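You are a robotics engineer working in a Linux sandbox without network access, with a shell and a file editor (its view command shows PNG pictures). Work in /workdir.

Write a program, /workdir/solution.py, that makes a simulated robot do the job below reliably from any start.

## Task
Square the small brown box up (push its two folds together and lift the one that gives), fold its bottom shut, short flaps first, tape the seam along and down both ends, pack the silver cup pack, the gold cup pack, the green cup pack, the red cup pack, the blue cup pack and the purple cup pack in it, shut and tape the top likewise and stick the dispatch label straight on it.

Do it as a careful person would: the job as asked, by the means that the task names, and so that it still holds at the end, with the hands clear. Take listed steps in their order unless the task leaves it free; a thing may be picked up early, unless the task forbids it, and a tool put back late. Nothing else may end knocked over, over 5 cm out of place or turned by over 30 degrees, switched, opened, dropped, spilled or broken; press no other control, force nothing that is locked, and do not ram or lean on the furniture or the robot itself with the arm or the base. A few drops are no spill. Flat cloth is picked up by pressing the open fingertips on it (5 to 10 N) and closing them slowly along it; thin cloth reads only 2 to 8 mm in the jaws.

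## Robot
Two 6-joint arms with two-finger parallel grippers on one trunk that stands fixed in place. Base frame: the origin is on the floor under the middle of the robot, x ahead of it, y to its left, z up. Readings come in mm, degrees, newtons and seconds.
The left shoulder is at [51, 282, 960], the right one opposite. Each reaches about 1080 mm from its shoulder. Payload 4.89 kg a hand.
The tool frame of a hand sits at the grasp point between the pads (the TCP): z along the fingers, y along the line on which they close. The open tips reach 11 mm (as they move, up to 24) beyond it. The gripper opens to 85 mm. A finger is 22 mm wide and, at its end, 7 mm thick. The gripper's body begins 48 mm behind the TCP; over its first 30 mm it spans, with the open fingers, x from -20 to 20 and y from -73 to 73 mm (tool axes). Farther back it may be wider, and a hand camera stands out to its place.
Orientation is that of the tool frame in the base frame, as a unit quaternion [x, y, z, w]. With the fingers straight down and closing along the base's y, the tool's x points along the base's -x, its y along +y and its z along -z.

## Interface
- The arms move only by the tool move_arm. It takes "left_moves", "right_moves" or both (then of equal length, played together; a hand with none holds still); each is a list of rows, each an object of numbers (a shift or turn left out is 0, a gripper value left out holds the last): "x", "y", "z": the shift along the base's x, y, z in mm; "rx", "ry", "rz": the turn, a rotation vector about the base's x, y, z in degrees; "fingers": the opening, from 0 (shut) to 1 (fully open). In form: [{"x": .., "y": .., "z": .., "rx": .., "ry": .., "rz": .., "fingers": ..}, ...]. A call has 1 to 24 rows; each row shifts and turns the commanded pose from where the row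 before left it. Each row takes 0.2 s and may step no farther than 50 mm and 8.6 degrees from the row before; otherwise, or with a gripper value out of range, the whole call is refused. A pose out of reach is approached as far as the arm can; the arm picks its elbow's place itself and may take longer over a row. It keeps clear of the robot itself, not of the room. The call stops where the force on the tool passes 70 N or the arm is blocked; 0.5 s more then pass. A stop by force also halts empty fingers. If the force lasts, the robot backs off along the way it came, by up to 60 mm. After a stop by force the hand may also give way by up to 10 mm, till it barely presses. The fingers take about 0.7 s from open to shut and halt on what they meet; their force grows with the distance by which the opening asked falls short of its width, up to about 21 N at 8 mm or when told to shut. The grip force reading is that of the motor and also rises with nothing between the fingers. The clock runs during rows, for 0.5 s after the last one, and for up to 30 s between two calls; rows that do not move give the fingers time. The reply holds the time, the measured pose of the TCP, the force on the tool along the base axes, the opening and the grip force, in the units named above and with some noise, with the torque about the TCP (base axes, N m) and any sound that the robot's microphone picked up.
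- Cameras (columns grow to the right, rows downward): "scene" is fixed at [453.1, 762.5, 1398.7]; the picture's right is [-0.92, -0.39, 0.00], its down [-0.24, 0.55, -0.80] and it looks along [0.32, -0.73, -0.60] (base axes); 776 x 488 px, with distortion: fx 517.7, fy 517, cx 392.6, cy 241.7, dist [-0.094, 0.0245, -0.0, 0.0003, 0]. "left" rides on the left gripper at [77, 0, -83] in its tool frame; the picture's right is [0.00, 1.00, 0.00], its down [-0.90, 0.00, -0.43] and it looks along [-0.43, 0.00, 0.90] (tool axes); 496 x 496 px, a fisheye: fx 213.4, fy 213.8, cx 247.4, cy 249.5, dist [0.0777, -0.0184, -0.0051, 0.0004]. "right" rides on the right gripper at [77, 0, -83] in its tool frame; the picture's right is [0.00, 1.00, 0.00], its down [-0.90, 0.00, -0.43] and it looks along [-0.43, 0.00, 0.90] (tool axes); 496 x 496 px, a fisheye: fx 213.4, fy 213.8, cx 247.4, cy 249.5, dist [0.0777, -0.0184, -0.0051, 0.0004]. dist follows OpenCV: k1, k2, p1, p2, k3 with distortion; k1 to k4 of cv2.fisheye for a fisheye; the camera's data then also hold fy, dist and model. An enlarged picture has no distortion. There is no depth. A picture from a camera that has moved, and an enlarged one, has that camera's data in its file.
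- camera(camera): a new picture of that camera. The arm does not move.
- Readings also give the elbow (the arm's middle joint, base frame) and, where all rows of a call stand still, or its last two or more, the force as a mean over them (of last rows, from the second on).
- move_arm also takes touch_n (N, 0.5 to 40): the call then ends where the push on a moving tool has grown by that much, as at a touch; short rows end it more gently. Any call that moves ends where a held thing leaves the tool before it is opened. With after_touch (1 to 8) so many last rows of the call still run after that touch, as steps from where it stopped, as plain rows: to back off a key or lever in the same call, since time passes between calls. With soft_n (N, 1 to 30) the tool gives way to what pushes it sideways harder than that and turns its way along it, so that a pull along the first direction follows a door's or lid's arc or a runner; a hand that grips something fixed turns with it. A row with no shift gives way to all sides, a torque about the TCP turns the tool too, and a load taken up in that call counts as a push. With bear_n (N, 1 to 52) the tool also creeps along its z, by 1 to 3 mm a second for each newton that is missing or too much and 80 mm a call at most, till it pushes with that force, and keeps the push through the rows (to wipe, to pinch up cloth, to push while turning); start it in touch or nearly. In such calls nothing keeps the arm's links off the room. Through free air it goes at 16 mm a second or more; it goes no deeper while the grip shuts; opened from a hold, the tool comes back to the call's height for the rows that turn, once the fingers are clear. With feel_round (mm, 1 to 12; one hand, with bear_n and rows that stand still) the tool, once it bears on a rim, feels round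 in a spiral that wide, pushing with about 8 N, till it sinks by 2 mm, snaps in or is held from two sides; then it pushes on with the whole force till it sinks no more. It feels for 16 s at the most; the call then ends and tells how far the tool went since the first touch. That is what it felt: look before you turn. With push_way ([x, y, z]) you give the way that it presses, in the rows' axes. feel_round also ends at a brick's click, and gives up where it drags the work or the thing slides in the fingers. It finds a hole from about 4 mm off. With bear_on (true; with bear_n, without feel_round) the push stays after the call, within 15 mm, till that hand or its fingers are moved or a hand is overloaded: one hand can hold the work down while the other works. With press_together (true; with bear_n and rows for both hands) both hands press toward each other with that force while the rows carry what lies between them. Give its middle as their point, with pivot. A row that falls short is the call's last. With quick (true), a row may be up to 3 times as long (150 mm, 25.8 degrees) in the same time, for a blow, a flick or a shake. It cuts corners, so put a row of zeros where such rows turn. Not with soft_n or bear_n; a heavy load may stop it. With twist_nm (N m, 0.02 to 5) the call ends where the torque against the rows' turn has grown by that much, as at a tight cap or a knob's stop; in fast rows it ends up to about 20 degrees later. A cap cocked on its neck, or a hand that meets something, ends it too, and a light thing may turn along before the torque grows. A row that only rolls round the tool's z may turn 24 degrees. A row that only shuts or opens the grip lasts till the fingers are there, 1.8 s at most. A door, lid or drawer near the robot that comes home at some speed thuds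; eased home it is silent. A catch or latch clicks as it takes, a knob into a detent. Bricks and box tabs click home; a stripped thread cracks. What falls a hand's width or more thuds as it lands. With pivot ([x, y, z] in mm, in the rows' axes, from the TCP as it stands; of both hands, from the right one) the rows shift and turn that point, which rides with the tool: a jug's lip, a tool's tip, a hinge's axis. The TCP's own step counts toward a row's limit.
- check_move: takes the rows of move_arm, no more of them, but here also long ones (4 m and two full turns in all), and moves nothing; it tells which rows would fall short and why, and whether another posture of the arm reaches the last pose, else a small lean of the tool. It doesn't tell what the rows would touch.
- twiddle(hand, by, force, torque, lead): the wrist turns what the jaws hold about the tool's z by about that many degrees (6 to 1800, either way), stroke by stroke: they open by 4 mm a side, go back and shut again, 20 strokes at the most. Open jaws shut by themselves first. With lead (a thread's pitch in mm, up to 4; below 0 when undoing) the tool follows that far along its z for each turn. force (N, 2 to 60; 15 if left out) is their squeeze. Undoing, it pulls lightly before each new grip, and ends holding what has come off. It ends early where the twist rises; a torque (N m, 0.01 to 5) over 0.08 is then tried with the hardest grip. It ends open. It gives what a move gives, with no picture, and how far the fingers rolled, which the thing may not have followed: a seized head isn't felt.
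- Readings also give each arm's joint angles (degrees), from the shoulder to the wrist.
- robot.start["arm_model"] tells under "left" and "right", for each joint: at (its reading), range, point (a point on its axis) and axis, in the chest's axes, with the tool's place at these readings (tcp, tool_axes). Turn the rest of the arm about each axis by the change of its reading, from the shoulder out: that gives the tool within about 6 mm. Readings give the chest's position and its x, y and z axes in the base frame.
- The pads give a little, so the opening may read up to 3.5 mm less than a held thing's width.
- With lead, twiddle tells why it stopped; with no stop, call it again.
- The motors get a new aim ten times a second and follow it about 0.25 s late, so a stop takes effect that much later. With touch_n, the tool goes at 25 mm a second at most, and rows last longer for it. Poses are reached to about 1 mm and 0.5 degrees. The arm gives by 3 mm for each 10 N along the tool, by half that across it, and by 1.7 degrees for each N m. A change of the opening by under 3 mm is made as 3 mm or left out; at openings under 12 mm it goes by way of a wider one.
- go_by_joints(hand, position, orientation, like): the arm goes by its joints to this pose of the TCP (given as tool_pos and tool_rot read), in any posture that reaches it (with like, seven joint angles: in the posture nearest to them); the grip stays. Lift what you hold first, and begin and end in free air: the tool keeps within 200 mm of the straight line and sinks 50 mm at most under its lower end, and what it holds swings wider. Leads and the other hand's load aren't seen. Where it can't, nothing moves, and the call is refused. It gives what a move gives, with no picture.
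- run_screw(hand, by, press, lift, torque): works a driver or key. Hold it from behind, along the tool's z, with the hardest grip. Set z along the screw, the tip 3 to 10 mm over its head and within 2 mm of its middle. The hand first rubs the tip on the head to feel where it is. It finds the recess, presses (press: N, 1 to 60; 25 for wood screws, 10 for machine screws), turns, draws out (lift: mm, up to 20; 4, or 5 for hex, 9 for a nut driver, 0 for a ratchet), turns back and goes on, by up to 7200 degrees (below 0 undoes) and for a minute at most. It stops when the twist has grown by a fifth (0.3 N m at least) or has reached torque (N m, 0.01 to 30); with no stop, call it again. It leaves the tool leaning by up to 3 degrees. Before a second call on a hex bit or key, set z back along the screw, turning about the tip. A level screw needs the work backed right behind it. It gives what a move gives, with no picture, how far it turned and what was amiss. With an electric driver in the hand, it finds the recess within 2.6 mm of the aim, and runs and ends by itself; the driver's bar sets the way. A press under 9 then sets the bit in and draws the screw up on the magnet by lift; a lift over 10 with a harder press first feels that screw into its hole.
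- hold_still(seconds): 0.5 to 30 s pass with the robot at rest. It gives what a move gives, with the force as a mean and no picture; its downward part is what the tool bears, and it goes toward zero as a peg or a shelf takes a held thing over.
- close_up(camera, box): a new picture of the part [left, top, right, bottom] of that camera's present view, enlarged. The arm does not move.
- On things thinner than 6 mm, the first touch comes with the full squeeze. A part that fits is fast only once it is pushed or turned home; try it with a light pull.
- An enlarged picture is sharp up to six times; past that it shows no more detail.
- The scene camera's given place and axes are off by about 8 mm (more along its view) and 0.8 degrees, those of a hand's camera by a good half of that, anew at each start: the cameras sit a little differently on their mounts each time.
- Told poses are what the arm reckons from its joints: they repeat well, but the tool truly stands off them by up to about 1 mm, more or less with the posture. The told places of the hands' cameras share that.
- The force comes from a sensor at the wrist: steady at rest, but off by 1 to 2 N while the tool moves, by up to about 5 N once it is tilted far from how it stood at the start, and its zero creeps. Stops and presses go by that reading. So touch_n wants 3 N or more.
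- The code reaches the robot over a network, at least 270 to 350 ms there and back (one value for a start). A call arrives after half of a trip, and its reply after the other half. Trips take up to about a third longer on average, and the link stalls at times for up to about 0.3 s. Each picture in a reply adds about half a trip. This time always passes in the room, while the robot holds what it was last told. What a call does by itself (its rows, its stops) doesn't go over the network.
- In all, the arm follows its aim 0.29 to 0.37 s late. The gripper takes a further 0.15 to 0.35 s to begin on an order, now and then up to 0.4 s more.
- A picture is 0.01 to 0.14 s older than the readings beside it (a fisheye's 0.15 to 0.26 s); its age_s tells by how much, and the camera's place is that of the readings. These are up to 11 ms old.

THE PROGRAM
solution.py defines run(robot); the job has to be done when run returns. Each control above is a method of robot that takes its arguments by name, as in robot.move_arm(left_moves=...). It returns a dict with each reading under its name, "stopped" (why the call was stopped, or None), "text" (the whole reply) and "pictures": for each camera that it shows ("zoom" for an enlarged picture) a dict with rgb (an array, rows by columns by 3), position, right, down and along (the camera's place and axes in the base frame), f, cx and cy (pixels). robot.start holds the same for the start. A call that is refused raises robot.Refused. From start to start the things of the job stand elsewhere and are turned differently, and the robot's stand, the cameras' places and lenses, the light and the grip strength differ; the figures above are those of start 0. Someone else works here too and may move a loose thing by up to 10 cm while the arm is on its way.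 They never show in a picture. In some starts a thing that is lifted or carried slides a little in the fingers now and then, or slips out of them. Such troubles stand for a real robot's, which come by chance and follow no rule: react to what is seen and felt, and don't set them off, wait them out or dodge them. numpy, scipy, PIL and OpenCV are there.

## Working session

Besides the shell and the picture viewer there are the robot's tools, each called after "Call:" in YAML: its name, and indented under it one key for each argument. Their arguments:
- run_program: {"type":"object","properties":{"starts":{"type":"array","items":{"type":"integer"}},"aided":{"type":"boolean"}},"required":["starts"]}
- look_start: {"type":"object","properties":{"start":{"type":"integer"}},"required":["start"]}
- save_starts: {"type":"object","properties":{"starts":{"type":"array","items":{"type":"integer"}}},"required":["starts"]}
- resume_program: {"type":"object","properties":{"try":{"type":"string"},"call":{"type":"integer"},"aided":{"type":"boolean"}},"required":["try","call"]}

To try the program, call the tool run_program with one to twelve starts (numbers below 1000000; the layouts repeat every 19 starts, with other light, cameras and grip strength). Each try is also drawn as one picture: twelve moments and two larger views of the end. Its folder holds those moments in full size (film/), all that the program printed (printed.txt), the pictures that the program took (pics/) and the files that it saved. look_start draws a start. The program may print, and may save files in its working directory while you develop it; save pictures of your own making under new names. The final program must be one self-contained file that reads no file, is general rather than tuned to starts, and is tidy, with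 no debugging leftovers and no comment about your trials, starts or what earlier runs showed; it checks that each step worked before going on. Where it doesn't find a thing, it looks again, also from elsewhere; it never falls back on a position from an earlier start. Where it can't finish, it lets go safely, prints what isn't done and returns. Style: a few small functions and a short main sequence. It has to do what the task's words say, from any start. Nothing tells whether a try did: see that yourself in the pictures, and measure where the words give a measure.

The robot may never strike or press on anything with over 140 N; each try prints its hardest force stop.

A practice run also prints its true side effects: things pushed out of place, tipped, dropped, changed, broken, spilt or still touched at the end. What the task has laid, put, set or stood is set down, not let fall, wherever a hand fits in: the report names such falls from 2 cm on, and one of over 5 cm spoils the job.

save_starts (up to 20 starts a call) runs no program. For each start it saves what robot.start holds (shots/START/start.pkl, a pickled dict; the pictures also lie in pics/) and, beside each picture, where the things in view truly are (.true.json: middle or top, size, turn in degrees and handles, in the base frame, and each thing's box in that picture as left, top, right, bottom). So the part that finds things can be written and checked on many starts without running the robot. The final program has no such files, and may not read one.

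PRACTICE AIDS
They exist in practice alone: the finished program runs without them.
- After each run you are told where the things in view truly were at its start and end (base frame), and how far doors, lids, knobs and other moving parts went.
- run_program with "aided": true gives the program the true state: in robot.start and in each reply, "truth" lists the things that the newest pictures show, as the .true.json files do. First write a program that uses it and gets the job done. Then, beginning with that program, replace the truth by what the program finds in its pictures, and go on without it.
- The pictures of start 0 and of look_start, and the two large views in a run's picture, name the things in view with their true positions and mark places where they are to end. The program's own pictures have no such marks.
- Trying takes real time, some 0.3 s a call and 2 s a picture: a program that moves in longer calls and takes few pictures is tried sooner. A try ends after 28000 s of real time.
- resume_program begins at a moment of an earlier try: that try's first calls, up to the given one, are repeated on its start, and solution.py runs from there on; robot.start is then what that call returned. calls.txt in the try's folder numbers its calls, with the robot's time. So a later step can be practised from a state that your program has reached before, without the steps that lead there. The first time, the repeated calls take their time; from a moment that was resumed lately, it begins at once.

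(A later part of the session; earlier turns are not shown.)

```bash
cd /workdir/dev; cat a_base.py; cat e_main.py
```

```text
"""Squares up a flat carton, tapes its bottom, packs six cup packs, tapes its top and labels it."""
import re
from contextlib import suppress
from functools import partial
from itertools import product

import cv2
import numpy as np
from scipy.optimize import least_squares
from scipy.spatial.transform import Rotation

# Lengths are in mm, angles in degrees. A pose is (TCP position, tool axes, finger opening).
TABLE, BOX_FLOOR = 740.0, 746.0
HALF_LONG, HALF_WIDE, WALL, FLAP, CARD = 130.0, 90.0, 101.0, 90.0, 3.6
CUP_WIDE, CUP_HIGH = 52.0, 68.0
HANDS = ("left", "right")
SHOULDER = {"left": np.array([60, 420, 960]), "right": np.array([60, -420, 960])}
X, Y, UP = np.eye(3)


class Trouble(Exception):
    """A step did not work."""


def require(condition, what):
    if not condition:
        raise Trouble(what)


# ---------------------------------------------------------------- geometry

def vec(*values):
    return np.array(values, float)


def unit(v):
    return v / np.linalg.norm(v, axis=-1, keepdims=True)


def sin(angle):
    return np.sin(np.radians(angle))


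def cos(angle):
    return np.cos(np.radians(angle))


def heading(azimuth):
    return vec(cos(azimuth), sin(azimuth), 0)


def turn(axis, angle):
    return Rotation.from_rotvec(unit(axis) * angle, degrees=True).as_matrix()


def axes(z, x):
    """The frame with this z and with its x as near to the given one as can be."""
    z = unit(z)
    x = unit(x - z * (x @ z))
    return np.column_stack([x, np.cross(z, x), z])


def hand(camera, toward=0, lean=0):
    """Fingers down, the camera at one azimuth, the wrist leaning toward another."""
    return turn(heading(toward + 90), lean) @ axes(-UP, heading(camera))


def to_shoulder(side, pose):
    """From the wrist to the point that the arm swings about."""
    return SHOULDER[side] - (pose[0] - 242 * pose[1][:, 2])


def overreach(side, pose):
    return max(0.0, np.linalg.norm(to_shoulder(side, pose)) - 908)


def within_reach(side, pose):
    return shifted(pose, unit(to_shoulder(side, pose) * (1, 1, 0)) * overreach(side, pose))


def reaching(side, point, camera):
    """Fingers down, the wrist leaning toward the shoulder where the point is far from it."""
    upright = (point + 50 * UP, hand(camera))
    dx, dy, _ = to_shoulder(side, upright)
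    return hand(camera, np.degrees(np.arctan2(dy, dx)), min(30, overreach(side, upright) / 3))


def facing(point, target, camera, opening=1.0):
    """The pose at the point with the fingers toward the target, which the hand's camera then sees well."""
    return point, axes(target - point, heading(camera)), opening


def finger_reach(opening):
    return 11 + 13 * np.sqrt(1 - opening ** 2)


def tip_at(point, R, opening, edge=0):
    """The pose with the fingertips at the point, or with their edge at tool x = edge."""
    return point - R @ vec(edge, 0, finger_reach(opening)), R, opening


def tip_on(point, normal, R, opening):
    """The pose whose fingertips just rest on a plane."""
    rise = 11 * abs(R[:, 0] @ normal) + (7 + 42.5 * opening) * abs(R[:, 1] @ normal)
    return tip_at(point + normal * rise, R, opening)


def shifted(pose, by):
    return (pose[0] + by, *pose[1:])


def raised(pose, height):
    return shifted(pose, UP * height)


def at_height(pose, z):
    return raised(pose, z - pose[0][2])


def withdrawn(pose, distance):
    return shifted(pose, -pose[1][:, 2] * distance)


def opened(pose, opening):
    return pose[0], pose[1], opening


class Place:
    """A level frame: u along its yaw, n to the left of that, z up."""

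    def __init__(self, x, y, z, yaw):
        self.origin, self.yaw = vec(x, y, z), yaw
        self.R = turn(UP, yaw)
        self.u, self.n = self.R[:, 0], self.R[:, 1]

    def at(self, u=0, n=0, z=0):
        return self.origin + self.R @ vec(u, n, z)

    def hand(self, camera, toward=0, lean=0):
        return hand(self.yaw + camera, self.yaw + toward, lean)

    def toward(self, other, share):
        return Place(*(self.origin + share * (other.origin - self.origin)), self.yaw + share * (other.yaw - self.yaw))

    def near(self, other, distance, angle):
        return np.linalg.norm((self.origin - other.origin)[:2]) < distance and abs(self.yaw - other.yaw) < angle

    def discs(self, spots):
        """From (u, n, radius) to (x, y, radius)."""
        return np.array([(*self.at(u, n)[:2], radius) for u, n, radius in spots])

    def outside(self, half_u, half_n, points):
        """How far the points lie outside a rectangle round this place; below zero within it."""
        out = abs((points[..., :2] - self.origin[:2]) @ self.R[:2, :2]) - (half_u, half_n)
        return np.linalg.norm(np.maximum(out, 0), axis=-1) + np.minimum(out.max(-1), 0)

    def gap(self, half_u, half_n, discs):
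        """The room between that rectangle and the nearest of the discs."""
        return (self.outside(half_u, half_n, discs) - discs[:, 2]).min()


# ---------------------------------------------------------------- motion

WORK_AREA = vec(705, 170, 860)
HOME = {"left": facing(vec(600, 400, 1100), WORK_AREA, 165), "right": facing(vec(570, -90, 1100), WORK_AREA, 200)}


class Arms:
    """Moves the two hands through lists of poses, keeps the latest readings and the tape's sounds, and takes pictures."""

    def __init__(self, robot):
        self.robot, self.reply = robot, robot.start
        self.aim = {h: self.pose(h) for h in HANDS}
        self.heard, self.holds = [], dict.fromkeys(HANDS, False)
        self.mount = {h: np.zeros(6) for h in HANDS}
        self.cast = {h: np.zeros(2) for h in HANDS}

    def read(self, side, name):
        return np.array(self.reply[f"{side}_{name}"], float)

    def pose(self, side):
        return (self.read(side, "tool_pos"), Rotation.from_quat(self.read(side, "tool_rot")).as_matrix(),
                float(np.clip(self.width(side) / 85, 0, 1)))

    def width(self, side):
        return float(self.read(side, "gripper_width"))

    def force(self, side):
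        return self.read(side, "contact_force")

    def _take(self, reply):
        self.reply = reply
        self.heard += re.findall("rip|snap", reply["text"].partition("heard:")[2].partition("\n")[0])

    def rest(self, seconds=0.5):
        self._take(self.robot.hold_still(seconds=seconds))

    def views(self, *sides):
        """Pictures from hands at rest in free air, whose aim is set right at the same time."""
        self.rest()
        self.aim.update({h: opened(self.pose(h), self.aim[h][2]) for h in sides})
        return [View(self.robot.camera(camera=h)["pictures"][h], h, self.mount[h], self.cast[h]) for h in sides]

    def grip(self, opening, *sides):
        """The robot halts the fingers where a thing shifts between them; they are then told again."""
        self.holds.update({h: opening < self.aim[h][2] for h in sides})
        self.aim.update({h: opened(self.aim[h], opening) for h in sides})
        for _ in range(6):
            self._take(self.robot.move_arm(**{f"{h}_moves": [{"fingers": float(opening)}] for h in sides}))
            if not self.reply["stopped"]:
                break
            self._after_stop({})

    def _after_stop(self, moving):
        """A stop takes the aims of both hands back to where they are, so a resting hand that pressed is sent on again."""
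        pressed = {h: [aim] for h, aim in self.aim.items() if h not in moving and np.linalg.norm(aim[0] - self.pose(h)[0]) > 3}
        self.aim = {h: opened(self.pose(h), moving.get(h, aim)[2]) for h, aim in self.aim.items()}
        if pressed:
            self.move(step=5, **pressed)

    def _steps(self, ways, step, swing):
        """Cuts the ways into poses that lie one row apart."""
        last, steps = {h: self.aim[h] for h in ways}, []
        for i in range(max(map(len, ways.values()))):
            goal = {h: way[min(i, len(way) - 1)] for h, way in ways.items()}
            shift = {h: goal[h][0] - last[h][0] for h in ways}
            spin = {h: Rotation.from_matrix(goal[h][1] @ last[h][1].T).as_rotvec() for h in ways}
            size = max(max(np.linalg.norm(shift[h]) / step, np.degrees(np.linalg.norm(spin[h])) / swing) for h in ways)
            for s in np.linspace(0, 1, max(1, int(np.ceil(size - 1e-6))) + 1)[1:]:
                steps.append({h: (last[h][0] + s * shift[h], Rotation.from_rotvec(s * spin[h]).as_matrix() @ last[h][1],
                                  goal[h][2]) for h in ways})
            last = goal
        return steps

    def _rows(self, side, poses):
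        rows = []
        for a, b in zip([self.aim[side]] + poses, poses):
            change = np.r_[b[0] - a[0], Rotation.from_matrix(b[1] @ a[1].T).as_rotvec(degrees=True)]
            rows.append(dict(zip(("x", "y", "z", "rx", "ry", "rz"), map(float, change)), fingers=float(b[2])))
        return rows

    def move(self, step=40, swing=8, touch=None, lost=None, **ways):
        """Follows the ways (left=[pose, ...], right=[...]) and tells whether that ended early.

        It does at a touch (N), and where the robot reports that its load is gone and lost() confirms that."""
        options = {"touch_n": touch} if touch else {}
        steps = self._steps(ways, step, swing)
        while steps:
            batch = steps[:int(np.ceil(len(steps) / np.ceil(len(steps) / 24)))]
            rows = {f"{h}_moves": self._rows(h, [s[h] for s in batch]) for h in ways}
            self._take(self.robot.move_arm(**rows, **options))
            why = self.reply["stopped"]
            require("out of reach" not in self.reply["text"], "a pose is out of reach")
            if not why:
                self.aim.update(batch[-1])
                steps = steps[len(batch):]
                continue
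            self._after_stop(batch[0])
            if "as much as was asked" in why:
                return True
            require("left the tool" in why, why)
            if lost and lost():
                return True
            done = int(why.split("row")[1].split()[0].strip(":"))
            rest = steps[min(done, len(batch)) - 1:]
            steps = self._steps({h: [s[h] for s in rest] for h in ways}, step * 1.1 if step < 40 else step, swing)
        return False

    def both(self, *pairs, sides=HANDS, **how):
        """Like move, through poses that are given as {"left": pose, "right": pose}."""
        return self.move(**{h: [pair[h] for pair in pairs] for h in sides}, **how)

    def rise(self, height, *sides):
        self.move(**{h: [raised(self.aim[h], height)] for h in sides})

    def home(self, *sides, back=0):
        """Straight up, then to where the hands overlook the work."""
        over = {h: within_reach(h, at_height(self.aim[h], max(1040, self.aim[h][0][2]))) for h in sides}
        self.move(**{h: [over[h], shifted(HOME[h], vec(-back, 0, back))] for h in sides})


# ---------------------------------------------------------------- the job

STEPS = (("square the box up", square_up), ("stand it bottom up", stand_up), ("fold the bottom shut", fold_bottom),
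         ("tape the bottom", tape_seam), ("turn the box over", turn_over), ("pack the cup packs", pack),
         ("fold the top shut", fold_top), ("tape the top", tape_seam), ("stick the label on", label_box))


def let_go(arms):
    """Lowers what the hands hold till it rests, opens them and takes them away from the work."""
    arms.aim = {h: opened(arms.pose(h), arms.aim[h][2]) for h in HANDS}
    for side in (h for h in HANDS if arms.holds[h]):
        with suppress(Trouble, arms.robot.Refused):
            arms.move(step=5, touch=5, **{side: [at_height(arms.aim[side], TABLE + 30)]})
        arms.grip(0.8, side)
    with suppress(Trouble, arms.robot.Refused):
        arms.home(*HANDS)


def run(robot):
    arms, todo = Arms(robot), list(STEPS)
    arms.robot = Tap(robot)  # dev
    try:
        bench = resumed(arms, todo) or Bench(arms)  # dev: bench = Bench(arms)
        while todo:
            begin(arms, bench, todo)  # dev
            todo[0][1](arms, bench)
            todo.pop(0)
    except (Trouble, robot.Refused) as trouble:
        log("TROUBLE", trouble); truth(arms, "box", "scene")  # dev
        let_go(arms)
        print(f"Stopped, because {trouble}. Not done: {', '.join(name for name, _ in todo)}.")
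```

```bash
cd /workdir/dev; sed -n 1,490p d_steps.py
```

```text
# ---------------------------------------------------------------- squaring the box

UPSIDE_DOWN, UPRIGHT = TABLE + FLAP + WALL + 1, TABLE + WALL + 2


def slide_route(flat, things):
    """The way for the flat box to where both hands reach its folds, clear of the other things."""
    def room(place):
        return min(25, place.gap(222, 143, things))

    def crowding(route):
        return sum((25 - room(a.toward(b, s))) ** 2 for a, b in zip(route, route[1:]) for s in np.linspace(0, 1, 8))

    goal = max((Place(715, y, TABLE, 90) for y in range(130, 291, 5)),
               key=lambda g: min(room(g), Place(*g.at(23), 90).gap(273, 35, things)) - abs(g.origin[1] - 200) / 50)
    return min(([flat, Place(*flat.at(aside), flat.yaw), goal] for aside in (0, 15, 30, -15)), key=crowding)


def on_flat_box(flat, height):
    poses = {}
    for side, u, camera in (("left", 120, 0), ("right", -120, 180)):
        point = flat.at(u, 0, height)
        poses[side] = tip_on(point, UP, reaching(side, point, flat.yaw + camera), 0.5)
    return poses


def slide_flat_box(arms, bench):
    """Presses on the flat box with both hands and slides it till it lies well for squaring."""
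    for _ in range(5):
        flat = find_flat_box(arms)
        truth(arms, "box")  # dev
        route = slide_route(flat, bench.things())
        if flat.near(route[-1], 10, 3):
            return flat
        arms.both(on_flat_box(flat, 170), on_flat_box(flat, 70))
        still = locate(arms.views(*HANDS), [FLAT_BOX], "brown", flat, (30, 30), 5, 0.35)
        if still and still.near(flat, 8, 2):
            log("   route", *[vec(*p.origin[:2], p.yaw) for p in route], round(route[-1].gap(222, 143, bench.things())))  # dev
            arms.both(on_flat_box(flat, 20))
            arms.both(on_flat_box(flat, 0), step=6)
            note(arms, "pressed")  # dev
            arms.both(*[on_flat_box(place, 0) for place in route[1:]], step=8, swing=2)
            arms.both(on_flat_box(route[-1], 60), step=20)
        arms.home(*HANDS)
    raise Trouble("the flat box does not slide")


def squaring_poses(flat, angle):
    """The left hand backs the left fold, the right one lifts the right fold till the short walls stand at the angle."""
    squeeze = np.interp(angle, [8, 32], [1, 0])
    drift = -110 * np.interp(angle, [30, 120], [0, 1])
    lean = np.interp(angle, [45, 118], [0, 44])
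    height = 2 + 22 * sin(lean)
    overhang = max(0, height - CARD) * np.tan(np.radians(max(0, angle - 90)))
    left = flat.at(220 - 9 * squeeze + CARD * sin(angle) + overhang + drift, 0, height)
    right = flat.at(-218 + 8 * squeeze + 180 * (1 - cos(angle)) - CARD * sin(angle) + 8 * min(0, cos(angle)) + drift,
                    0, max(2, 180 * sin(angle) - 4.3))
    return {"left": tip_at(left, flat.hand(0, 0, lean), 0.5, -11),
            "right": tip_at(right, flat.hand(180, 180, np.interp(angle, [70, 118], [0, 15])), 0.5, -11)}


def lift_fold(arms, flat):
    """Pushes the folds together and lifts the right one, well past square, so that the box stays open."""
    def beside(distance, height=2):
        return {h: tip_at(flat.at(s * distance, 0, height), flat.hand(90 - 90 * s), 0.5) for h, s in zip(HANDS, (1, -1))}

    arms.both(beside(237, 170), beside(237, 30))
    arms.both(beside(237), step=12)
    arms.both(beside(221.5), step=2)
    arms.rest()
    note(arms, "squeezed")  # dev
    arms.both(*[squaring_poses(flat, a) for a in (4, 6, 8, 12, 16, 20, 24, 28, 32)], step=4, swing=4)
    arms.both(*[squaring_poses(flat, a) for a in (*range(36, 91, 6), 97, 104, 111, 118)], step=8, swing=4)
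    arms.rest(4)
    note(arms, "over")  # dev
    arms.move(step=12, right=[tip_at(flat.at(-325.5 + 180 * (1 - cos(a)) - CARD * sin(a), 0, 180 * sin(a) - 4.3),
                                     flat.hand(180), 0.5, -11) for a in range(105, 44, -10)])
    arms.move(left=[shifted(arms.aim["left"], 20 * flat.u + 100 * UP)],
              right=[shifted(arms.aim["right"], -15 * flat.u + 70 * UP)])
    return Place(*flat.at(-17.5), flat.yaw)


def square_up(arms, bench):
    for _ in range(3):
        bench.box, bench.wall_angle = find_box(arms, lying_shape, lift_fold(arms, slide_flat_box(arms, bench)), 55)
        if bench.box and bench.wall_angle > 30:
            return
    raise Trouble("the box does not open")


def flap_grips(rim, R, wall_angle=90, out=0, opening=0.0):
    """Both hands on the short bottom flaps of a box that lies along y, and is then turned by R about its rim's middle."""
    across = vec(0, -cos(wall_angle), sin(wall_angle))
    grips = {}
    for side, sign, dip in (("left", 1, 28), ("right", -1, 12)):
        tool = axes(X * cos(dip) - across * sin(dip), -across)
        point = vec(-78, sign * (HALF_LONG + CARD / 2), 0) + 15 * across - out * tool[:, 2]
        grips[side] = rim + R @ point, R @ tool, opening
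    return grips


def tip_up(arms, lying, wall_angle, goal):
    """Takes the lying box by its short bottom flaps, works its corners square and stands it bottom up at the goal."""
    def on_table(angle, lift=0, **how):
        rim = vec(-47, -HALF_WIDE * cos(angle), CARD + HALF_WIDE * sin(angle) + lift)
        return flap_grips(lying.origin + R0 @ rim, R0, angle, **how)

    def tipped(pitch, angle=90, lift=10):
        rim = start + (goal.origin - start) * pitch / 90
        rim[2] = TABLE + 93.6 * cos(pitch) + 188 * sin(pitch) + lift
        yaw = np.interp(pitch, [0, 30, 90], [lying.yaw, 90, goal.yaw])
        return flap_grips(rim, turn(UP, yaw - 90) @ turn(Y, pitch), angle)

    R0 = turn(UP, lying.yaw - 90)
    start = lying.origin - 47 * R0[:, 0]
    before = on_table(wall_angle, out=70, opening=0.6)
    arms.both({h: (vec(*before[h][0][:2], 980), hand(180), 0.6) for h in HANDS}, before)
    arms.both(on_table(wall_angle, opening=0.6), step=15)
    arms.grip(0, *HANDS)
    note(arms, "flaps gripped")  # dev
    arms.both(*[on_table(a, 2) for a in np.linspace(wall_angle, 90, 4)[1:]], step=10)
    arms.both(*[tipped(p) for p in (0, 10, 20, 30)], step=20, swing=5)
    arms.both(*[tipped(30, a) for a in (105, 120, 135, 142)], step=10)
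    arms.rest(3)
    note(arms, "worked")  # dev
    arms.both(*[tipped(30, a) for a in (135, 120, 105, 90)], step=10)
    arms.both(*[tipped(p) for p in range(40, 91, 10)], step=20, swing=5)
    arms.both(tipped(90, lift=0.5), step=3)
    note(arms, "stood")  # dev
    arms.grip(0.5, *HANDS)
    arms.both({h: (arms.aim[h][0] + 55 * UP, goal.hand(90), 0.5) for h in HANDS})


def set_by_flaps(arms, box, goal, way):
    """Takes the open box by two upright flaps (the left hand's at the azimuth way), sets it at the goal and finds it."""
    def grips(share, lift, opening):
        at = box.toward(goal, share)
        out = heading(at.yaw + way) * ((HALF_LONG if way == 0 else HALF_WIDE) + CARD / 2)
        return {h: (at.at(z=75 + lift) + s * out, at.hand(way + 90), opening) for h, s in zip(HANDS, (1, -1))}

    arms.both(grips(0, 55, 0.6))
    arms.both(grips(0, 0, 0.6), step=15)
    arms.grip(0, *HANDS)
    note(arms, "regripped")  # dev
    arms.both(*[grips(s, 4, 0) for s in np.linspace(0, 1, 7)], step=12, swing=5)
    arms.both(grips(1, 0, 0), step=3)
    arms.grip(0.5, *HANDS)
    arms.both(grips(1, 50, 0.5))
    return find_standing_box(arms, goal, FLAP, "the box does not stand open where it was set")


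def stand_up(arms, bench):
    bench.look_at_cups(arms)
    goal = bench.room_for_box(705, 160, UPSIDE_DOWN, 70, 30)
    tip_up(arms, bench.box, bench.wall_angle, goal)
    box = find_standing_box(arms, goal, FLAP, "the box does not stand")
    bench.box = set_by_flaps(arms, box, bench.room_for_box(705, 150, UPSIDE_DOWN, 36, 18), 0)


# ---------------------------------------------------------------- folding the flaps

def on_flap(box, way, angle, R, opening, along=0, off=-2, lever=None):
    """Fingertips on the flap of the wall at azimuth way, folded by the angle. The lever shortens as it folds."""
    out = heading(box.yaw + way)
    normal = out * cos(angle) + UP * sin(angle)
    hinge = box.at(0, along, -4) + out * HALF_LONG if way in (0, 180) else box.at(along) + out * HALF_WIDE
    lever = lever or np.interp(angle, [0, 60, 90, 160], [78, 56, 52, 45])
    return tip_on(hinge + lever * (UP * cos(angle) - out * sin(angle)) + normal * (CARD + off), normal, R, opening)


def short_flaps(box, angle, off=-2):
    return {"left": on_flap(box, 0, angle, box.hand(0, 180, np.interp(angle, [0, 60], [10, 3])), 0.4, off=off),
            "right": on_flap(box, 180, angle, box.hand(180, 180, np.interp(angle, [100, 150], [20, 5])), 0.4, off=off)}


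def long_flaps(box, angle, off=-2):
    return {"left": on_flap(box, 90, angle, box.hand(90, 90, 30), 0.4, -25, off),
            "right": on_flap(box, -90, angle, box.hand(-90, -145, 18), 0.3, -20, off)}


def crease_short_flaps(arms, box, seconds, sides=HANDS):
    """Folds them on, far into the box, so that they spring back to level."""
    arms.both(*[short_flaps(box, a) for a in (120, 135, 150, 160)], step=8, sides=sides)
    arms.rest(seconds)
    note(arms, "creased")  # dev
    arms.both(*[short_flaps(box, a) for a in (145, 130, 110, 90, 70)], step=15, sides=sides)
    arms.rise(95, *sides)


def fold_long_flaps(arms, box, *sides):
    """Tells whether they went down; a short flap that has sprung up stops them."""
    outside = long_flaps(box, 0, 20)
    arms.both({h: raised(outside[h], 50) for h in sides}, outside, sides=sides)
    if arms.both(*[long_flaps(box, a) for a in (0, 15, 30)], step=5, touch=15, sides=sides):
        arms.both(outside, step=10, sides=sides)
        arms.rise(60, *sides)
        return False
    arms.both(*[long_flaps(box, a) for a in (45, 60, 75, 90)], long_flaps(box, 90, -10), step=7, sides=sides)
    arms.rest(2)
    note(arms, "long flaps down")  # dev
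    return True


def hold_seam(arms, box):
    """Changes to one finger of the right hand on each long flap, and finds the box shut."""
    def over(height, way=-135):
        return tip_at(box.at(38, 0, CARD + height), box.hand(way, way, 35), 1.0, 11)

    arms.both({h: raised(pose, 90) for h, pose in long_flaps(box, 90).items()}, step=15)
    arms.home("left")
    arms.move(right=[over(100), over(62)])
    arms.move(right=[over(28), over(6, -119)], step=8, swing=4)
    arms.move(right=[over(-10, -119)], step=3)
    note(arms, "seam held")  # dev
    return find_standing_box(arms, box, CARD, "the flaps do not lie shut", ["left"])


def fold_bottom(arms, bench):
    for seconds in (5, 12):
        box = bench.box
        outside = short_flaps(box, 0, 15)
        arms.both({h: raised(outside[h], 55) for h in HANDS}, outside)
        arms.both(*[short_flaps(box, a) for a in range(0, 106, 15)], step=8)
        crease_short_flaps(arms, box, seconds)
        if fold_long_flaps(arms, box, *HANDS):
            bench.box = hold_seam(arms, box)
            return
        bench.box = find_standing_box(arms, box, FLAP, "the box has given way")
    raise Trouble("the short flaps do not stay down")


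def fold_top(arms, bench):
    """The goods keep the near short flap from being creased, so the right hand holds it till a long flap covers it."""
    def flaps(angle, off=-2):
        R = box.hand(180, 180, np.interp(angle, [0, 100], [20, 50]))
        near = on_flap(box, 180, angle, R, 0.0, np.interp(angle, [0, 90], [0, -40]), off,
                       np.interp(angle, [0, 60, 100], [78, 52, 34]))
        return {**short_flaps(box, angle, off), "right": near}

    box = find_standing_box(arms, bench.box, FLAP, "the packed box does not stand open")
    box = set_by_flaps(arms, box, Place(705, 150, UPRIGHT, 36), 90)
    outside = flaps(0, 15)
    arms.both({h: raised(outside[h], 55) for h in HANDS}, outside)
    arms.both(*[flaps(a) for a in range(0, 106, 15)], step=8)
    arms.move(right=[flaps(105, -8)["right"]], step=3)
    crease_short_flaps(arms, box, 5, ["left"])
    require(fold_long_flaps(arms, box, "left"), "a short flap is in the way of the long ones")
    arms.move(right=[withdrawn(arms.aim["right"], 40), withdrawn(arms.aim["right"], 130)], step=20)
    require(fold_long_flaps(arms, box, "right"), "a short flap is in the way of the long ones")
    bench.box = hold_seam(arms, box)


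# ---------------------------------------------------------------- taping

LEG = 40
ROLLER, ROLL_RIM = vec(237, -34, -2.5), vec(143, 78, -24)
GRASP = (vec(50, 0, 3), axes(vec(cos(60), 0, -sin(60)), -X))
ON_ROLL = turn(Y, -21.6) @ turn(X, -90)
TOP_GRASP = (vec(50, 0, -1), ON_ROLL.T @ hand(180))


def gun_hand(origin, G, held=GRASP, opening=0.0):
    """The hand's pose for the gun with its handle's middle at origin and with axes G."""
    return origin + G @ held[0], G @ held[1], opening


def roller_at(box, held, u, z, slope, n=0):
    """The hand's pose for the gun upright over the seam, its handle rising by slope from the way it goes."""
    G = axes(box.n, -(box.u * cos(slope) + UP * sin(slope)))
    return gun_hand(box.at(u, n, z) - G @ ROLLER, G, held)


def gun_tipped(gun, held, angle, lift=0):
    """The hand's pose for the gun tipped up on the rim of its roll. Lifted level, it would swing down in the jaws."""
    G = turn(UP, np.interp(angle, [0, 72], [gun.yaw, 15])) @ turn(heading(-15), -angle)
    return gun_hand(gun.at(*ROLL_RIM[:2], max(0, 5 - 0.7 * angle) - 29 + lift) - G @ ROLL_RIM, G, held)


def slipped(slide, swing, aside=0, twist=0, rise=0):
    return GRASP[0] + vec(slide, aside, rise), turn(Y, swing) @ turn(UP, twist) @ GRASP[1]


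class Slip(Trouble):
    """The gun has to be laid down and taken anew."""


class Seat:
    """How the left hand sits on the gun's handle, as its camera sees it."""

    def __init__(self, arms):
        self.arms, self.held = arms, GRASP
        self.first = self.look(np.zeros(5))

    def look(self, before):
        """The values for slipped; NaN where they are far from those before."""
        def model(view, values):
            held = slipped(*values)
            return [view.local(position + (HANDLE - held[0]) @ held[1] @ R.T)]

        views, (position, R, _) = self.arms.views("left"), self.arms.pose("left")
        values, share = fit(views, model, np.nan_to_num(before), (2, 5, 2, 2, 1), "red", (60, 40, 30, 20, 12, 6, 3, 3))
        log("   seat", values, round(share, 2), "grip", self.arms.reply["left_grip_force"], "true", true_seat(self.arms))  # dev
        return values if share > 0.33 else values * np.nan

    def follow(self):
        """The hand can make up for a little sliding and swinging; a handle that has sunk leaves the swing uncertain."""
        slide, swing, _, _, rise = self.look(self.first) - self.first
        if not (abs(slide) < 12 and abs(swing) < 6.5 and rise < 1.8):
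            raise Slip
        self.held = slipped(slide, swing)


def grasp_gun(arms):
    """Finds the gun, sees from close by that it still lies there, and grips its handle."""
    for _ in range(4):
        gun = find_gun(arms)
        grasp = gun_hand(gun.origin, gun.R, opening=1.0)
        arms.move(left=[raised(grasp, 110), raised(grasp, 70)])
        close = locate(arms.views("left"), [HANDLE, HUB], "red", gun, (30, 30), 10)
        truth(arms, "gun")  # dev
        if close and close.near(gun, 10, 4):
            grasp = gun_hand(close.origin, close.R, opening=1.0)
            arms.move(left=[raised(grasp, 25), grasp], step=12)
            arms.grip(0, "left")
            if abs(arms.width("left") - 22) < 4:
                return close
            arms.grip(1, "left")
        arms.rise(120, "left")
    raise Trouble("the tape gun is not to be gripped")


def feel(arms, free, guess, force, give):
    """Tells how far beyond the guess the left hand has to go to push with the force; give is in mm per newton."""
    way = unit(guess[0] - free[0])
    arms.move(left=[free], step=6, swing=4)
    arms.rest()
    zero = arms.force("left")
    for farther in range(-3, 19, 3):
        arms.move(left=[shifted(guess, farther * way)], step=4)
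        arms.rest()
        push = (zero - arms.force("left")) @ way
        log("   feel", round(farther, 1), round(push, 1))  # dev
        if push > min(4, 5 - farther / 6):  # weak jaws give way before the push grows further
            farther += give * (force - push)
            arms.move(left=[shifted(guess, farther * way)], step=4)
            return farther
    raise Trouble("the box is not where it was seen")


def steady_box(arms, box):
    """The right hand presses on the box beside the gun's way."""
    beside = tip_at(box.at(-10, -58, CARD), box.hand(-125, -125, 35), 0.0, 11)
    arms.move(right=[raised(arms.aim["right"], 35), raised(beside, 25)], step=12)
    arms.move(right=[raised(beside, -9)], step=4)


def roll_tape(arms, box, seat):
    """Rolls the tape up the near end, along the seam and down the far end, and cuts it."""
    def at(*stop):
        return roller_at(box, seat.held, *stop)

    def roll(*stops, step=6):
        arms.move(left=[at(*stop) for stop in stops], step=step, swing=4)
        note(arms, "roll %s" % (np.round(stops[-1], 1),), ["left"])  # dev

    def press_on(free, guess, give, onward):
        """Feels for a face and rolls to onward(how far beyond the guess it is). Tape that sticks on card is heard."""
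        for _ in range(3):
            roll(free)
            seat.follow()
            before = len(arms.heard)
            stop = onward(feel(arms, at(*free), at(*guess), 7.5, give))
            roll(stop)
            if mending or "rip" in arms.heard[before:]:
                return stop[:2]
        raise Slip

    mending = bool(arms.heard)
    near, _ = press_on((-158, -LEG, 110), (-137, -LEG, 110), 1.4, lambda beyond: (beyond - 137, 4 - LEG, 110))
    roll((near, -4, 110), (near - 6, 10, 110), (near - 3, 18, 110), step=4)
    _, top = press_on((-122, 21, 108), (-122, 9, 108), 0.7, lambda beyond: (-100, 9 - beyond, 105))
    steady_box(arms, box)
    roll((0, top, 80), (120, top, 42), step=12)
    roll((131, top, 38), (142, top, 36), (150, 2, 35), step=4)
    # The far wall swings the roller down by as much as it pushes it out.
    far, low = press_on((151, -14, 35), (135, -14, 35), 1.3, lambda beyond: (135 - beyond, 7 + beyond - LEG, 35))
    for harder in (0, 2, 4):
        roll((far - harder, low, 35), (far + 1 - harder, low, 50), step=3)
        if arms.heard[-1] == "snap":
            break


def carry_gun(arms, poses, step, swing=5, touch=None):
    """Tells whether the gun has got there, still in the hand."""
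    def lost():
        return arms.width("left") < 10

    return not (lost() or arms.move(left=poses, step=step, swing=swing, touch=touch, lost=lost))


def bring_gun(arms, box, gun, seat):
    """Takes the gripped gun to the near end of the box."""
    def carry(poses, *how):
        if not carry_gun(arms, poses, *how):
            raise Slip

    over = [roller_at(box, GRASP, *stop) for stop in ((-20, 70, 90, 230), (-100, 85, 100, 90), (-175, 80, 110))]
    carry([gun_tipped(gun, GRASP, angle) for angle in (7, 20, 38, 55, 72)], 10, 4)
    note(arms, "tipped", ["left"])  # dev
    carry([gun_tipped(gun, GRASP, 72, 70), *over], 25)
    seat.follow()
    carry([roller_at(box, seat.held, -175, -LEG, 110)], 25)


def lay_gun_over(arms, place):
    """A gun that has slipped out mostly stands on its roll. It is then drawn toward its place and tipped over."""
    arms.home("left")
    gun = look_for(arms, "left", GUN_LOOKS, [HANDLE @ ON_ROLL.T], "red", Place(720, 520, TABLE + 31, 0), (200, 220), 80, 0.75)
    truth(arms, "gun")  # dev
    if gun:
        grasp = gun_hand(gun.origin, gun.R @ ON_ROLL, TOP_GRASP, 0.85)
        goal = Place(*np.minimum(place.origin, (680, 620, np.inf)), place.yaw)
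        arms.move(left=[within_reach("left", raised(grasp, 170)), raised(grasp, 60)])
        arms.move(left=[grasp], step=5, touch=10)
        arms.grip(0, "left")
        note(arms, "on roll gripped", ["left"])  # dev
        carry_gun(arms, [gun_tipped(goal, TOP_GRASP, angle) for angle in (90, 72, 60, 48)], 10, 4)
        note(arms, "laid over", ["left"]); truth(arms, "gun", "scene")  # dev
        arms.grip(0.6, "left")
        arms.move(left=[withdrawn(arms.aim["left"], 80)], step=8)
        truth(arms, "gun", "scene")  # dev


def put_gun_back(arms, box, place, held):
    """From anywhere on its way over the box. The table sets the gun level again if it has swung in the jaws."""
    now = arms.aim["left"]
    end = np.sign((now[0] - box.origin) @ box.u)
    back = [roller_at(box, held, 125 * end, 85, 92 - 8 * end, 100), roller_at(box, held, 0, 65, 90, 245),
            gun_tipped(place, held, 72, 70), gun_tipped(place, held, 72, 45)]
    laid = (carry_gun(arms, [shifted(now, 35 * end * box.u + 5 * UP)], 12)
            and carry_gun(arms, [roller_at(box, held, 180 * end, 75, 90 - 20 * end)], 15) and carry_gun(arms, back, 25)
            and carry_gun(arms, [gun_tipped(place, held, angle) for angle in (72, 55, 38, 20, 7, 0)], 5, 4, 30))
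    note(arms, "laid %s" % laid, ["left"])  # dev
    arms.grip(1, "left")
    if laid:
        arms.move(left=[withdrawn(arms.aim["left"], 110)])
    else:
        lay_gun_over(arms, place)


def seam_taped(arms, box):
    """Looks whether there is tape, which is less blue than the card, all along the seam and down both ends."""
    def contrast(view, end):
        stops = [(u, CARD) for u in range(0, 121, 15)] + [(HALF_LONG + CARD, z) for z in (-12, -27, -42)]
        across = np.array([[box.at(end * u, n, z) for n in range(-48, 49, 3)] for u, z in stops])
        blue = view.sample(view.tint[..., 1], view.pixels(view.local(across)))
        log("   tape", ((np.c_[blue[:, :5], blue[:, -5:]].mean(1) - blue[:, 12:-12].mean(1)) * 100).round())  # dev
        return np.c_[blue[:, :5], blue[:, -5:]].mean(1) - blue[:, 12:-12].mean(1)

    arms.move(left=[(box.at(185, 30, 120), box.hand(20, 180, 12), 1.0)])
    views = arms.views(*HANDS)
    arms.home("left")
    return not any((contrast(view, end) < 0.06).any() for view, end in zip(views, (1, -1)))


def tape_seam(arms, bench):
    """The right hand holds the flaps down meanwhile. A strip that has a gap is gone over again."""
    place, arms.heard = None, []
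    for _ in range(8):
        gun, seat = grasp_gun(arms), Seat(arms)
        place = place or gun
        try:
            bring_gun(arms, bench.box, gun, seat)
            roll_tape(arms, bench.box, seat)
        except Slip:
            log("   SLIP")  # dev
            continue
        finally:
            put_gun_back(arms, bench.box, place, seat.held)
        require(arms.heard[-1] == "snap", "the tape is not cut")
        bench.box = find_standing_box(arms, bench.box, CARD, "the tape does not hold the flaps")
        if seam_taped(arms, bench.box):
            return
        steady_box(arms, bench.box)
    raise Trouble("the tape does not cover the seam")


# ---------------------------------------------------------------- turning the box over
```

```bash
cd /workdir/dev; sed -n 490,871p d_steps.py
```

```text
# ---------------------------------------------------------------- turning the box over

def quarter_turn(arms, box, goal, heights, offset):
    """Clamps the long walls between the hands and rolls the box away by a quarter turn.

    heights tell how far it reaches below the middle of its walls, before and after; the hands are offset from there."""
    def clamp(share, gap=-5, lift=0):
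        roll, at = 90 * share, box.toward(goal, share)
        middle = vec(*at.origin[:2], TABLE + heights[0] * cos(roll) + heights[1] * sin(roll) + lift)
        R = at.R @ turn(Y, roll)
        poses = {}
        for side, out in zip(HANDS, (at.n, -at.n)):
            tool = axes(R @ vec(cos(28), 0, -sin(28)) * cos(28) - out * sin(28), out)
            poses[side] = tip_on(middle + R @ offset + out * (HALF_WIDE + CARD + gap), out, tool, 0.5)
        return poses

    start = clamp(0, 25)
    arms.both({h: (vec(*start[h][0][:2], 1000), clamp(0.5)[h][1], 0.5) for h in HANDS}, start)
    arms.both(clamp(0), step=5)
    note(arms, "clamped")  # dev
    arms.both(clamp(0, lift=10), step=5)
    arms.both(*[clamp(s, lift=10) for s in np.linspace(0, 1, 10)[1:]], step=20, swing=5)
    note(arms, "rolled")  # dev
    arms.both(clamp(1, lift=-1), step=3)
    arms.both(clamp(1, 25, -1), step=8)


def turn_over(arms, bench):
    """From standing on its top flaps to standing on its taped bottom."""
    bench.look_at_cups(arms)
    goal = bench.room_for_box(710, 130, UPRIGHT, 0, 32)
    on_end = Place(*bench.box.toward(goal, 0.5).origin, 0)
    quarter_turn(arms, bench.box, on_end, (WALL / 2 + FLAP + 1, HALF_LONG + CARD), vec(-10, 0, 20))
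    truth(arms, "box", "scene")  # dev
    quarter_turn(arms, on_end, goal, (HALF_LONG + CARD, WALL / 2 + CARD), vec(-35, 0, 5))
    arms.both({h: (arms.aim[h][0] + 170 * UP, goal.hand(way, way, 28), 0.5) for h, way in zip(HANDS, (90, -90))})
    bench.box = find_standing_box(arms, goal, FLAP, "the box does not stand on its bottom")


# ---------------------------------------------------------------- packing

# Places (u, n, and the hand's azimuth and least lean) that leave the far third of the box free for its short flap.
SLOTS = ((-16, 0, 360, 10), (12, 51, 270, 15), (12, -51, 90, 15), (-83, 0, 360, 10), (-55, 51, 270, 15), (-55, -51, 90, 15))
CUP_GRIP = CUP_HIGH - 14
OVER_FLAPS = UPRIGHT + FLAP + CUP_GRIP + 30
BESIDE_BOX = (vec(710, -70, OVER_FLAPS), hand(215, 215, 10), 0.9)
RIM_WAY = 260


def cup_grasp(foot, camera, lean, opening=0.9):
    return foot + CUP_GRIP * UP, hand(camera, camera, lean), opening


def over_flaps(pose):
    return within_reach("right", at_height(pose, OVER_FLAPS))


def hand_room(bench, pose, lift=80):
    """The least room round the right hand and wrist, up to 15 mm; less also where they cannot be lifted from there."""
    position, R, opening = pose
    fingers = [block([-11, 0, 11], vec(-1, 1) * (42.5 * opening + out), [z]) for out, z in ((8, 17), (8, -10), (20, -32))]
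    knuckles = block([-20, 20], np.linspace(-1, 1, 5) * (62 + 11 * opening), [-48, -78])
    body = [radius * heading(a) - back * UP for a in range(0, 360, 45) for radius, back in ((52, 85), (44, 130), (44, 170))]
    joint = np.outer((80, 120, 160), axes(R[:, 2], to_shoulder("right", pose) * (1, 1, 0))[:, 0] @ R) - 200 * UP
    points = position + np.vstack([*fingers, knuckles, body, joint, block([60, 100], [-25, 25], [-76, -110])]) @ R.T
    return min(bench.room(points, bench.in_box(position), position).min(), 3 * (points[:, 2].min() - bench.floor(position)),
               15 - 3 * overreach("right", raised(pose, lift)))


def free_way(bench, foot, liked, least):
    """The azimuth and lean of the hand that leave it most room at the pack, near the liked azimuth."""
    return max(product(range(95, 326, 10), (least, 20)),
               key=lambda way: hand_room(bench, cup_grasp(foot, *way)) - abs(way[0] - liked) / 50 - way[1] / 5)


def holds_cup(arms):
    """Fingers that a slip has jolted apart take a moment to settle."""
    for _ in range(3):
        arms.rest()
        if arms.read("right", "grip_force") > 1:
            return True
    return False


def squeeze_cup(arms, width):
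    """Gently, for the cups are thin. Tells whether there is a pack between the fingers; if not, they open again."""
    opening = arms.aim["right"][2]
    arms.grip((width - 6) / 85, "right")
    held = holds_cup(arms)
    note(arms, "cup gripped, force %s" % arms.reply["right_grip_force"], ["right"])  # dev
    if not held:
        arms.grip(opening, "right")
    return held


def carry_cup(arms, poses, step):
    """Tells whether the pack is still in the hand; if not, the fingers open."""
    opening = arms.aim["right"][2]
    lost = arms.move(right=[opened(pose, opening) for pose in poses], step=step, lost=lambda: not holds_cup(arms))
    if lost:
        arms.grip(opening + 13 / 85, "right")
    return not lost


def set_down(arms, pose):
    """Feels for the floor, as the pack may have slid down in the fingers, and opens them as the pose says."""
    arms.move(right=[opened(raised(pose, -6), arms.aim["right"][2])], step=3, touch=4)
    note(arms, "set %.0f" % (arms.aim["right"][0] - pose[0])[2], ["right"])  # dev
    arms.grip(pose[2], "right")
    arms.rest()


def grasp_cup(arms, foot, way):
    """Goes down to the pack in stages, seeing that it is still there, and grips it. Tells whether it was."""
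    for height in (110, 50):
        arms.move(right=[within_reach("right", raised(cup_grasp(foot, *way), height))])
        expected, (shown, foot) = foot, rim_shown(arms.views("right")[0], foot, 10)
        log("   close", foot, round(shown, 2), true_off(arms, foot))  # dev
        if shown < 0.5:
            return False
    arms.move(right=[cup_grasp((foot + expected) / 2, *way)], step=12)
    log("   way", way)  # dev
    return squeeze_cup(arms, CUP_WIDE)


def low_way(bench, grasp, way, camera):
    """As low as the other things allow to a spot beside the box, where the hand turns to the camera's azimuth."""
    def poses(u, aside, height):
        start, end = grasp[0] + (height - CUP_GRIP) * UP, bench.box.at(u, -aside, TABLE - UPRIGHT + height)
        return ([within_reach("right", cup_grasp(foot, *way, grasp[2])) for foot in np.linspace(start, end, 9)]
                + [cup_grasp(end, azimuth, way[1], grasp[2]) for azimuth in np.linspace(way[0], camera, 4)[1:]])

    def merit(spot):
        feet = np.array([pose[0] - CUP_GRIP * UP for pose in poses(*spot)])
        room = min(10, bench.room(feet).min() - CUP_WIDE / 2, *[hand_room(bench, pose, 0) for pose in poses(*spot)])
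        return room - spot[2] / 15 - np.linalg.norm(np.subtract(spot[:2], (60, 150))) / 30

    best = max(product(range(-30, 91, 30), (155, 185, 215, 245), (20, 100)), key=merit)
    log("   low way", best, round(merit(best), 1))  # dev
    return [poses(*best)[i] for i in (0, 8, 9, 10, 11)]


def stow_cup(arms, route, place):
    """Carries the gripped pack along the route and into the box, and sets it down. Tells whether it stands there."""
    high = [raised(route[-1], 100), over_flaps(route[-1]), over_flaps(place), raised(place, 110), raised(place, 33)]
    high = [within_reach("right", pose) for pose in high]
    if not (carry_cup(arms, route[:1], 12) and carry_cup(arms, route[1:], 20) and carry_cup(arms, high, 45)):
        return False
    set_down(arms, place)
    arms.move(right=[raised(place, 50)], step=25)
    stands, _ = rim_shown(arms.views("right")[0], place[0] - CUP_GRIP * UP, 8)
    log("   stands", round(stands, 2), true_sag(arms))  # dev
    return stands > 0.55


def slot_pose(bench, u, n, camera, lean):
    """The hand's pose at the slot, moved a little if something is in the way there, and the room that it then has."""
    def pose(du, dn):
        return cup_grasp(bench.box.at(u + du, n + dn, BOX_FLOOR - UPRIGHT), bench.box.yaw + camera, lean, (CUP_WIDE + 7) / 85)

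    def room(shift):
        return min(0, bench.room(pose(*shift)[0], True) - CUP_WIDE / 2 - 2, hand_room(bench, pose(*shift), 0) + 4)

    best = max(product(range(-21, min(22, 16 - u), 3), range(-15, 16, 3)), key=lambda shift: room(shift) - np.hypot(*shift) / 9)
    return pose(*best), room(best)


def pack_cup(arms, bench, colour):
    """Packs it into the first slot that has room and that the hand reaches. Tells whether that worked."""
    def choice(u, n, camera, lean):
        way = free_way(bench, foot, camera, lean)
        place, room = slot_pose(bench, u, n, camera, way[1])
        return (room < -2, overreach("right", at_height(place, OVER_FLAPS)) > 33), way, place, camera

    foot = bench.cups.pop(colour)
    (crowded, _), way, place, camera = min((choice(*slot) for slot in SLOTS), key=lambda c: c[0])
    require(not crowded, "a fallen cup pack leaves no room in the box")
    log("   slot", (place[0] - bench.box.origin) @ bench.box.R, camera)  # dev
    packed = grasp_cup(arms, foot, way) and stow_cup(arms, low_way(bench, arms.aim["right"], way, camera), place)
    arms.move(right=[within_reach("right", raised(arms.aim["right"], 40)), over_flaps(arms.aim["right"]), BESIDE_BOX])
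    if packed:
        bench.packed[colour] = place[0] - CUP_GRIP * UP
    return packed


def look_down_on(arms, point):
    arms.move(right=[within_reach("right", (vec(point[0], point[1] - 77, OVER_FLAPS - 20), hand(95), 0.9))])
    return arms.views("right")


def find_strays(arms, bench, guesses, count):
    """Looks down on the likeliest of the guesses, till so many of them have proved to be packs."""
    for _ in range(count + 4):
        if guesses and len(bench.strays) < count:
            guess = max(guesses, key=lambda s: s.score)
            found = locate_strays(look_down_on(arms, guess.origin), bench, guess.origin, (25, 25))
            stray = max(found, key=lambda s: s.score)
            log("   stray", guess.origin, round(guess.score, 2), "->", stray.origin, stray.yaw, stray.lies, round(stray.score, 2))  # dev
            truth(arms, "cup pack")  # dev
            if stray.score > 0.66 and (bench.in_box(stray.origin) or stray_way(bench, stray)):
                bench.strays.append(stray)
            guesses = [other for other in guesses if not other.near(guess, 45, 360)]
    bench.strays.sort(key=lambda s: not bench.in_box(s.origin))


def take_stock(arms, bench):
    """Sees which packs stand in their slots and on the table, and where the others have got to."""
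    bench.box = find_standing_box(arms, bench.box, FLAP, "the box does not stand open", ["right"])
    inside = look_down_on(arms, bench.box.origin)
    bench.packed = {colour: foot for colour, foot in bench.packed.items() if rim_shown(inside[0], foot, 10)[0] > 0.6}
    bench.cups, bench.strays, missing = {}, [], [colour for colour in CUP_TINTS if colour not in bench.packed]
    if missing:
        beside = list(look_from(arms, "right", CUP_LOOKS))
        bench.cups = locate_cups(beside, missing)
        arms.move(right=[BESIDE_BOX])
    log("   stock", list(bench.packed), list(bench.cups)); truth(arms, "cup pack")  # dev
    if len(bench.cups) < len(missing):
        guesses = (locate_strays(inside, bench, bench.box.origin, (110, 70))
                   + locate_strays(beside, bench, vec(790, -125, TABLE), (200, 195)))
        find_strays(arms, bench, guesses, len(missing) - len(bench.cups))
    arms.move(right=[BESIDE_BOX])


def stray_grasp(middle, camera, lean, roll, width):
    return middle + 4 * UP, hand(camera, camera, lean) @ turn(X, roll), min(1, (width + 14) / 85)


def way_down(bench, grasp):
    """From over the flaps to just over the grasp; into the box, upright through its middle."""
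    entry = within_reach("right", raised(grasp, 110))
    if bench.in_box(grasp[0]):
        entry = bench.box.at(z=50), axes(-UP, grasp[1][:, 0]), grasp[2]
    return [over_flaps(entry), entry, raised(grasp, 55)]


def stray_way(bench, stray):
    """The values for stray_grasp that leave the hand most room, if any do. A pack that lies may be taken by its ends."""
    def room(way):
        return hand_room(bench, stray_grasp(stray.origin, *way), 55)

    ways = []
    for angle, lean in product(range(0, 360, 90 if stray.lies else 15), range(-25, 26, 5)):
        by_ends = stray.lies and angle % 180
        rolls = (0,) if not stray.lies else (-8, 0, 8) if by_ends else range(-15, 16, 5)
        ways += [((stray.yaw + angle - 75) % 360 + 75, lean, roll, CUP_HIGH if by_ends else CUP_WIDE) for roll in rolls]
    best = max((way for way in ways if way[0] <= 350), key=lambda way: room(way) - (abs(way[1]) + abs(way[2]) + way[3]) / 10)
    log("   stray way", best, round(room(best), 1))  # dev
    return best if room(best) > -9 else None


def lodged(bench, stray):
    """Whether a pack is clearly seen in the near part of the box, where it may stay, and the hand cannot get at it."""
    near = bench.in_box(stray.origin) and (stray.origin - bench.box.origin) @ bench.box.u < 15
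    return near and stray.score > 0.78 and not stray_way(bench, stray)


def clear_stray(arms, bench, stray):
    """Puts it on a free part of the table; one that lies, with its rim toward RIM_WAY. Gives it there, or None."""
    def merit(goal):
        room = hand_room(bench, stray_grasp(goal.origin, camera, *way[1:])) + min(50, bench.room(goal.origin))
        return room - np.linalg.norm(goal.origin[:2] - (740, -170)) / 10

    way = stray_way(bench, stray)
    require(way, "the hand has no room at a fallen cup pack")
    grasp = stray_grasp(stray.origin, *way)
    camera = (way[0] - stray.yaw + RIM_WAY - 75) % 360 + 75 if stray.lies else 180
    spots = product(range(660, 841, 20), range(-260, -79, 20))
    goal = max((Stray(x, y, TABLE, RIM_WAY, stray.lies) for x, y in spots), key=merit)
    there = stray_grasp(goal.origin, camera, *way[1:])
    halfway = at_height(stray_grasp(goal.origin, (way[0] + camera) / 2, 0, 0, way[3]), OVER_FLAPS - 50)
    down = way_down(bench, grasp)
    arms.move(right=down[:2])
    require(not arms.move(right=down[2:], step=5, swing=3, touch=10), "the way to a fallen cup pack is barred")
    arms.move(right=[grasp], step=5, touch=8)
    if squeeze_cup(arms, way[3]) and carry_cup(arms, [*down[::-1], halfway, raised(there, 100), raised(there, 25)], 25):
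        set_down(arms, there)
        arms.move(right=[withdrawn(arms.aim["right"], 70)], step=20)
        return goal
    arms.move(right=[raised(arms.aim["right"], 55), over_flaps(arms.aim["right"])], step=25)


def tip_stray(arms, stray):
    """Turns the pack by a quarter, so that one with its rim toward RIM_WAY comes to stand."""
    def leaning(middle, lean):
        return middle, hand(RIM_WAY - 180, RIM_WAY, lean), 0.9

    grasp, after = leaning(stray.origin, 55), Stray(*stray.origin[:2], TABLE, 0, not stray.lies)
    arms.move(right=[at_height(arms.aim["right"], TABLE + 160), (stray.origin + 130 * UP, hand(200), 0.9),
                     leaning(stray.origin + 130 * UP, 0), raised(grasp, 80), raised(grasp, 45)])
    arms.move(right=[grasp], step=5, touch=8)
    if squeeze_cup(arms, CUP_WIDE) and carry_cup(arms, [leaning(stray.origin + 30 * UP, lean) for lean in (55, -35)], 12):
        set_down(arms, leaning(after.origin, -35))
    arms.move(right=[withdrawn(arms.aim["right"], 70)], step=20)


def pack(arms, bench):
    """Packs that have fallen are taken out of the box at once, and stood up when the others are out of the way."""
    arms.move(left=[GUN_LOOKS[0]], right=[BESIDE_BOX])
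    loose = []
    for _ in range(24):
        if loose and (bench.in_box(loose[0].origin) or not bench.cups):
            stray = clear_stray(arms, bench, loose[0])
            if stray and not bench.cups:
                tip_stray(arms, stray)
        elif bench.cups and pack_cup(arms, bench, min(bench.cups, key=list(CUP_TINTS).index)) and bench.cups:
            continue
        take_stock(arms, bench)
        loose = [stray for stray in bench.strays if not lodged(bench, stray)]
        if not (loose or bench.cups):
            break
    require(len(bench.packed) + len(bench.strays) - len(loose) == len(CUP_TINTS), "a cup pack is missing from the box")


# ---------------------------------------------------------------- labelling

def pinch(place, skew, u, z, pitch, opening=0.0):
    """The fingers one above the other, their tips at (u, z), pointing along u but for the skew, and down by the pitch."""
    R = turn(place.n, pitch) @ axes(heading(place.yaw + skew), heading(place.yaw + skew - 90))
    return tip_at(place.at(u - 8 * sin(skew), 0, z), R, opening)


def take_label(arms):
    """By the end that stands out from the feeder, aslant where the arm does not reach it straight. Gives the skew."""
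    label = find_label(arms)
    truth(arms, "label")  # dev
    skew = next((s for s in (0, 10, 20) if np.linalg.norm(to_shoulder("right", pinch(label, s, -40, 4, 28))) < 805), 30)
    at = partial(pinch, label, skew)
    arms.move(right=[at(-120, 130, 35, 0.35), at(-80, 20, 28, 0.35)])
    arms.move(right=[at(-40, 2, 28, 0.35)], step=8)
    arms.grip(0, "right")
    note(arms, "label pinched %d" % skew, ["right"])  # dev
    arms.move(right=[at(-40, 12, 28), at(-45, 30, 28)], step=4)
    arms.move(right=[at(-100, 90, 28), at(-150, 160, 25)], step=15)
    return skew


def lay_label(arms, spot, at):
    """Lowers the drooping label till its far end sticks, and presses it on from end to end.

    Its glue clings to the right hand's finger too, so the left hand holds it down while that lets go."""
    def dab(u, z):
        return tip_at(spot.at(u, 0, z), spot.hand(0), 0.6)

    def press(*us):
        for u in us:
            arms.move(left=[at_height(arms.aim["left"], dab(u, 13)[0][2])], step=12)
            arms.move(left=[dab(u, 13), dab(u, -7)], step=6)
            arms.rest()
            note(arms, "dab")  # dev

    arms.move(right=[at(-25, 70, 20)], step=8)
    arms.move(right=[at(-27, 55, 20), at(-35, 39, 26), at(-39, 25, 32), at(-40, 18, 36)], step=3)
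    arms.move(left=[shifted(dab(40, 115), 90 * spot.n), dab(40, 65), dab(40, 25)])
    press(42, 18)
    arms.move(right=[at(-36, 24, 36)], step=3)
    arms.grip(0.18, "right")
    for u in (-42, -50, -60): arms.move(right=[at(u, 24 + (-36 - u) * 0.23, 36, 0.18)], step=3); note(arms, "pull")  # dev
    arms.move(right=[at(-75, 33, 36, 0.18)], step=3)
    note(arms, "pull")  # dev
    arms.move(right=[at(-150, 65, 30, 0.18)], step=20)
    press(-6, -28, -48)
    arms.home("right")
    arms.rise(120, "left")


def label_box(arms, bench):
    spot = Place(*bench.box.at(0, 40), bench.box.yaw)
    overlook = facing(spot.at(20, 130, 190), spot.origin, spot.yaw + 110)
    for _ in range(3):
        at = partial(pinch, spot, take_label(arms))
        arms.move(right=[at(-25, 105, 20)], left=[overlook], step=25, swing=5)
        view = arms.views("left")[0]
        hanging = view.pixels(view.local(level_grid(spot.at(5, 20, 83), (10, 10), 2)))
        log("   hanging", np.median(view.sample(view.channel("brown"), hanging))); truth(arms, "label")  # dev
        if np.median(view.sample(view.channel("brown"), hanging)) < -0.1:
            lay_label(arms, spot, at)
            break
    arms.move(left=[overlook])
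    stuck = locate(arms.views("left"), [LABEL], "white", Place(*spot.at(z=5), spot.yaw), (40, 40), 20)
    truth(arms, "label")  # dev
    box = find_standing_box(arms, bench.box, CARD, "the box is not shut")
    require(stuck and stuck.near(Place(*box.at(0, 40), box.yaw), 25, 5), "the label is not straight on the box")
```

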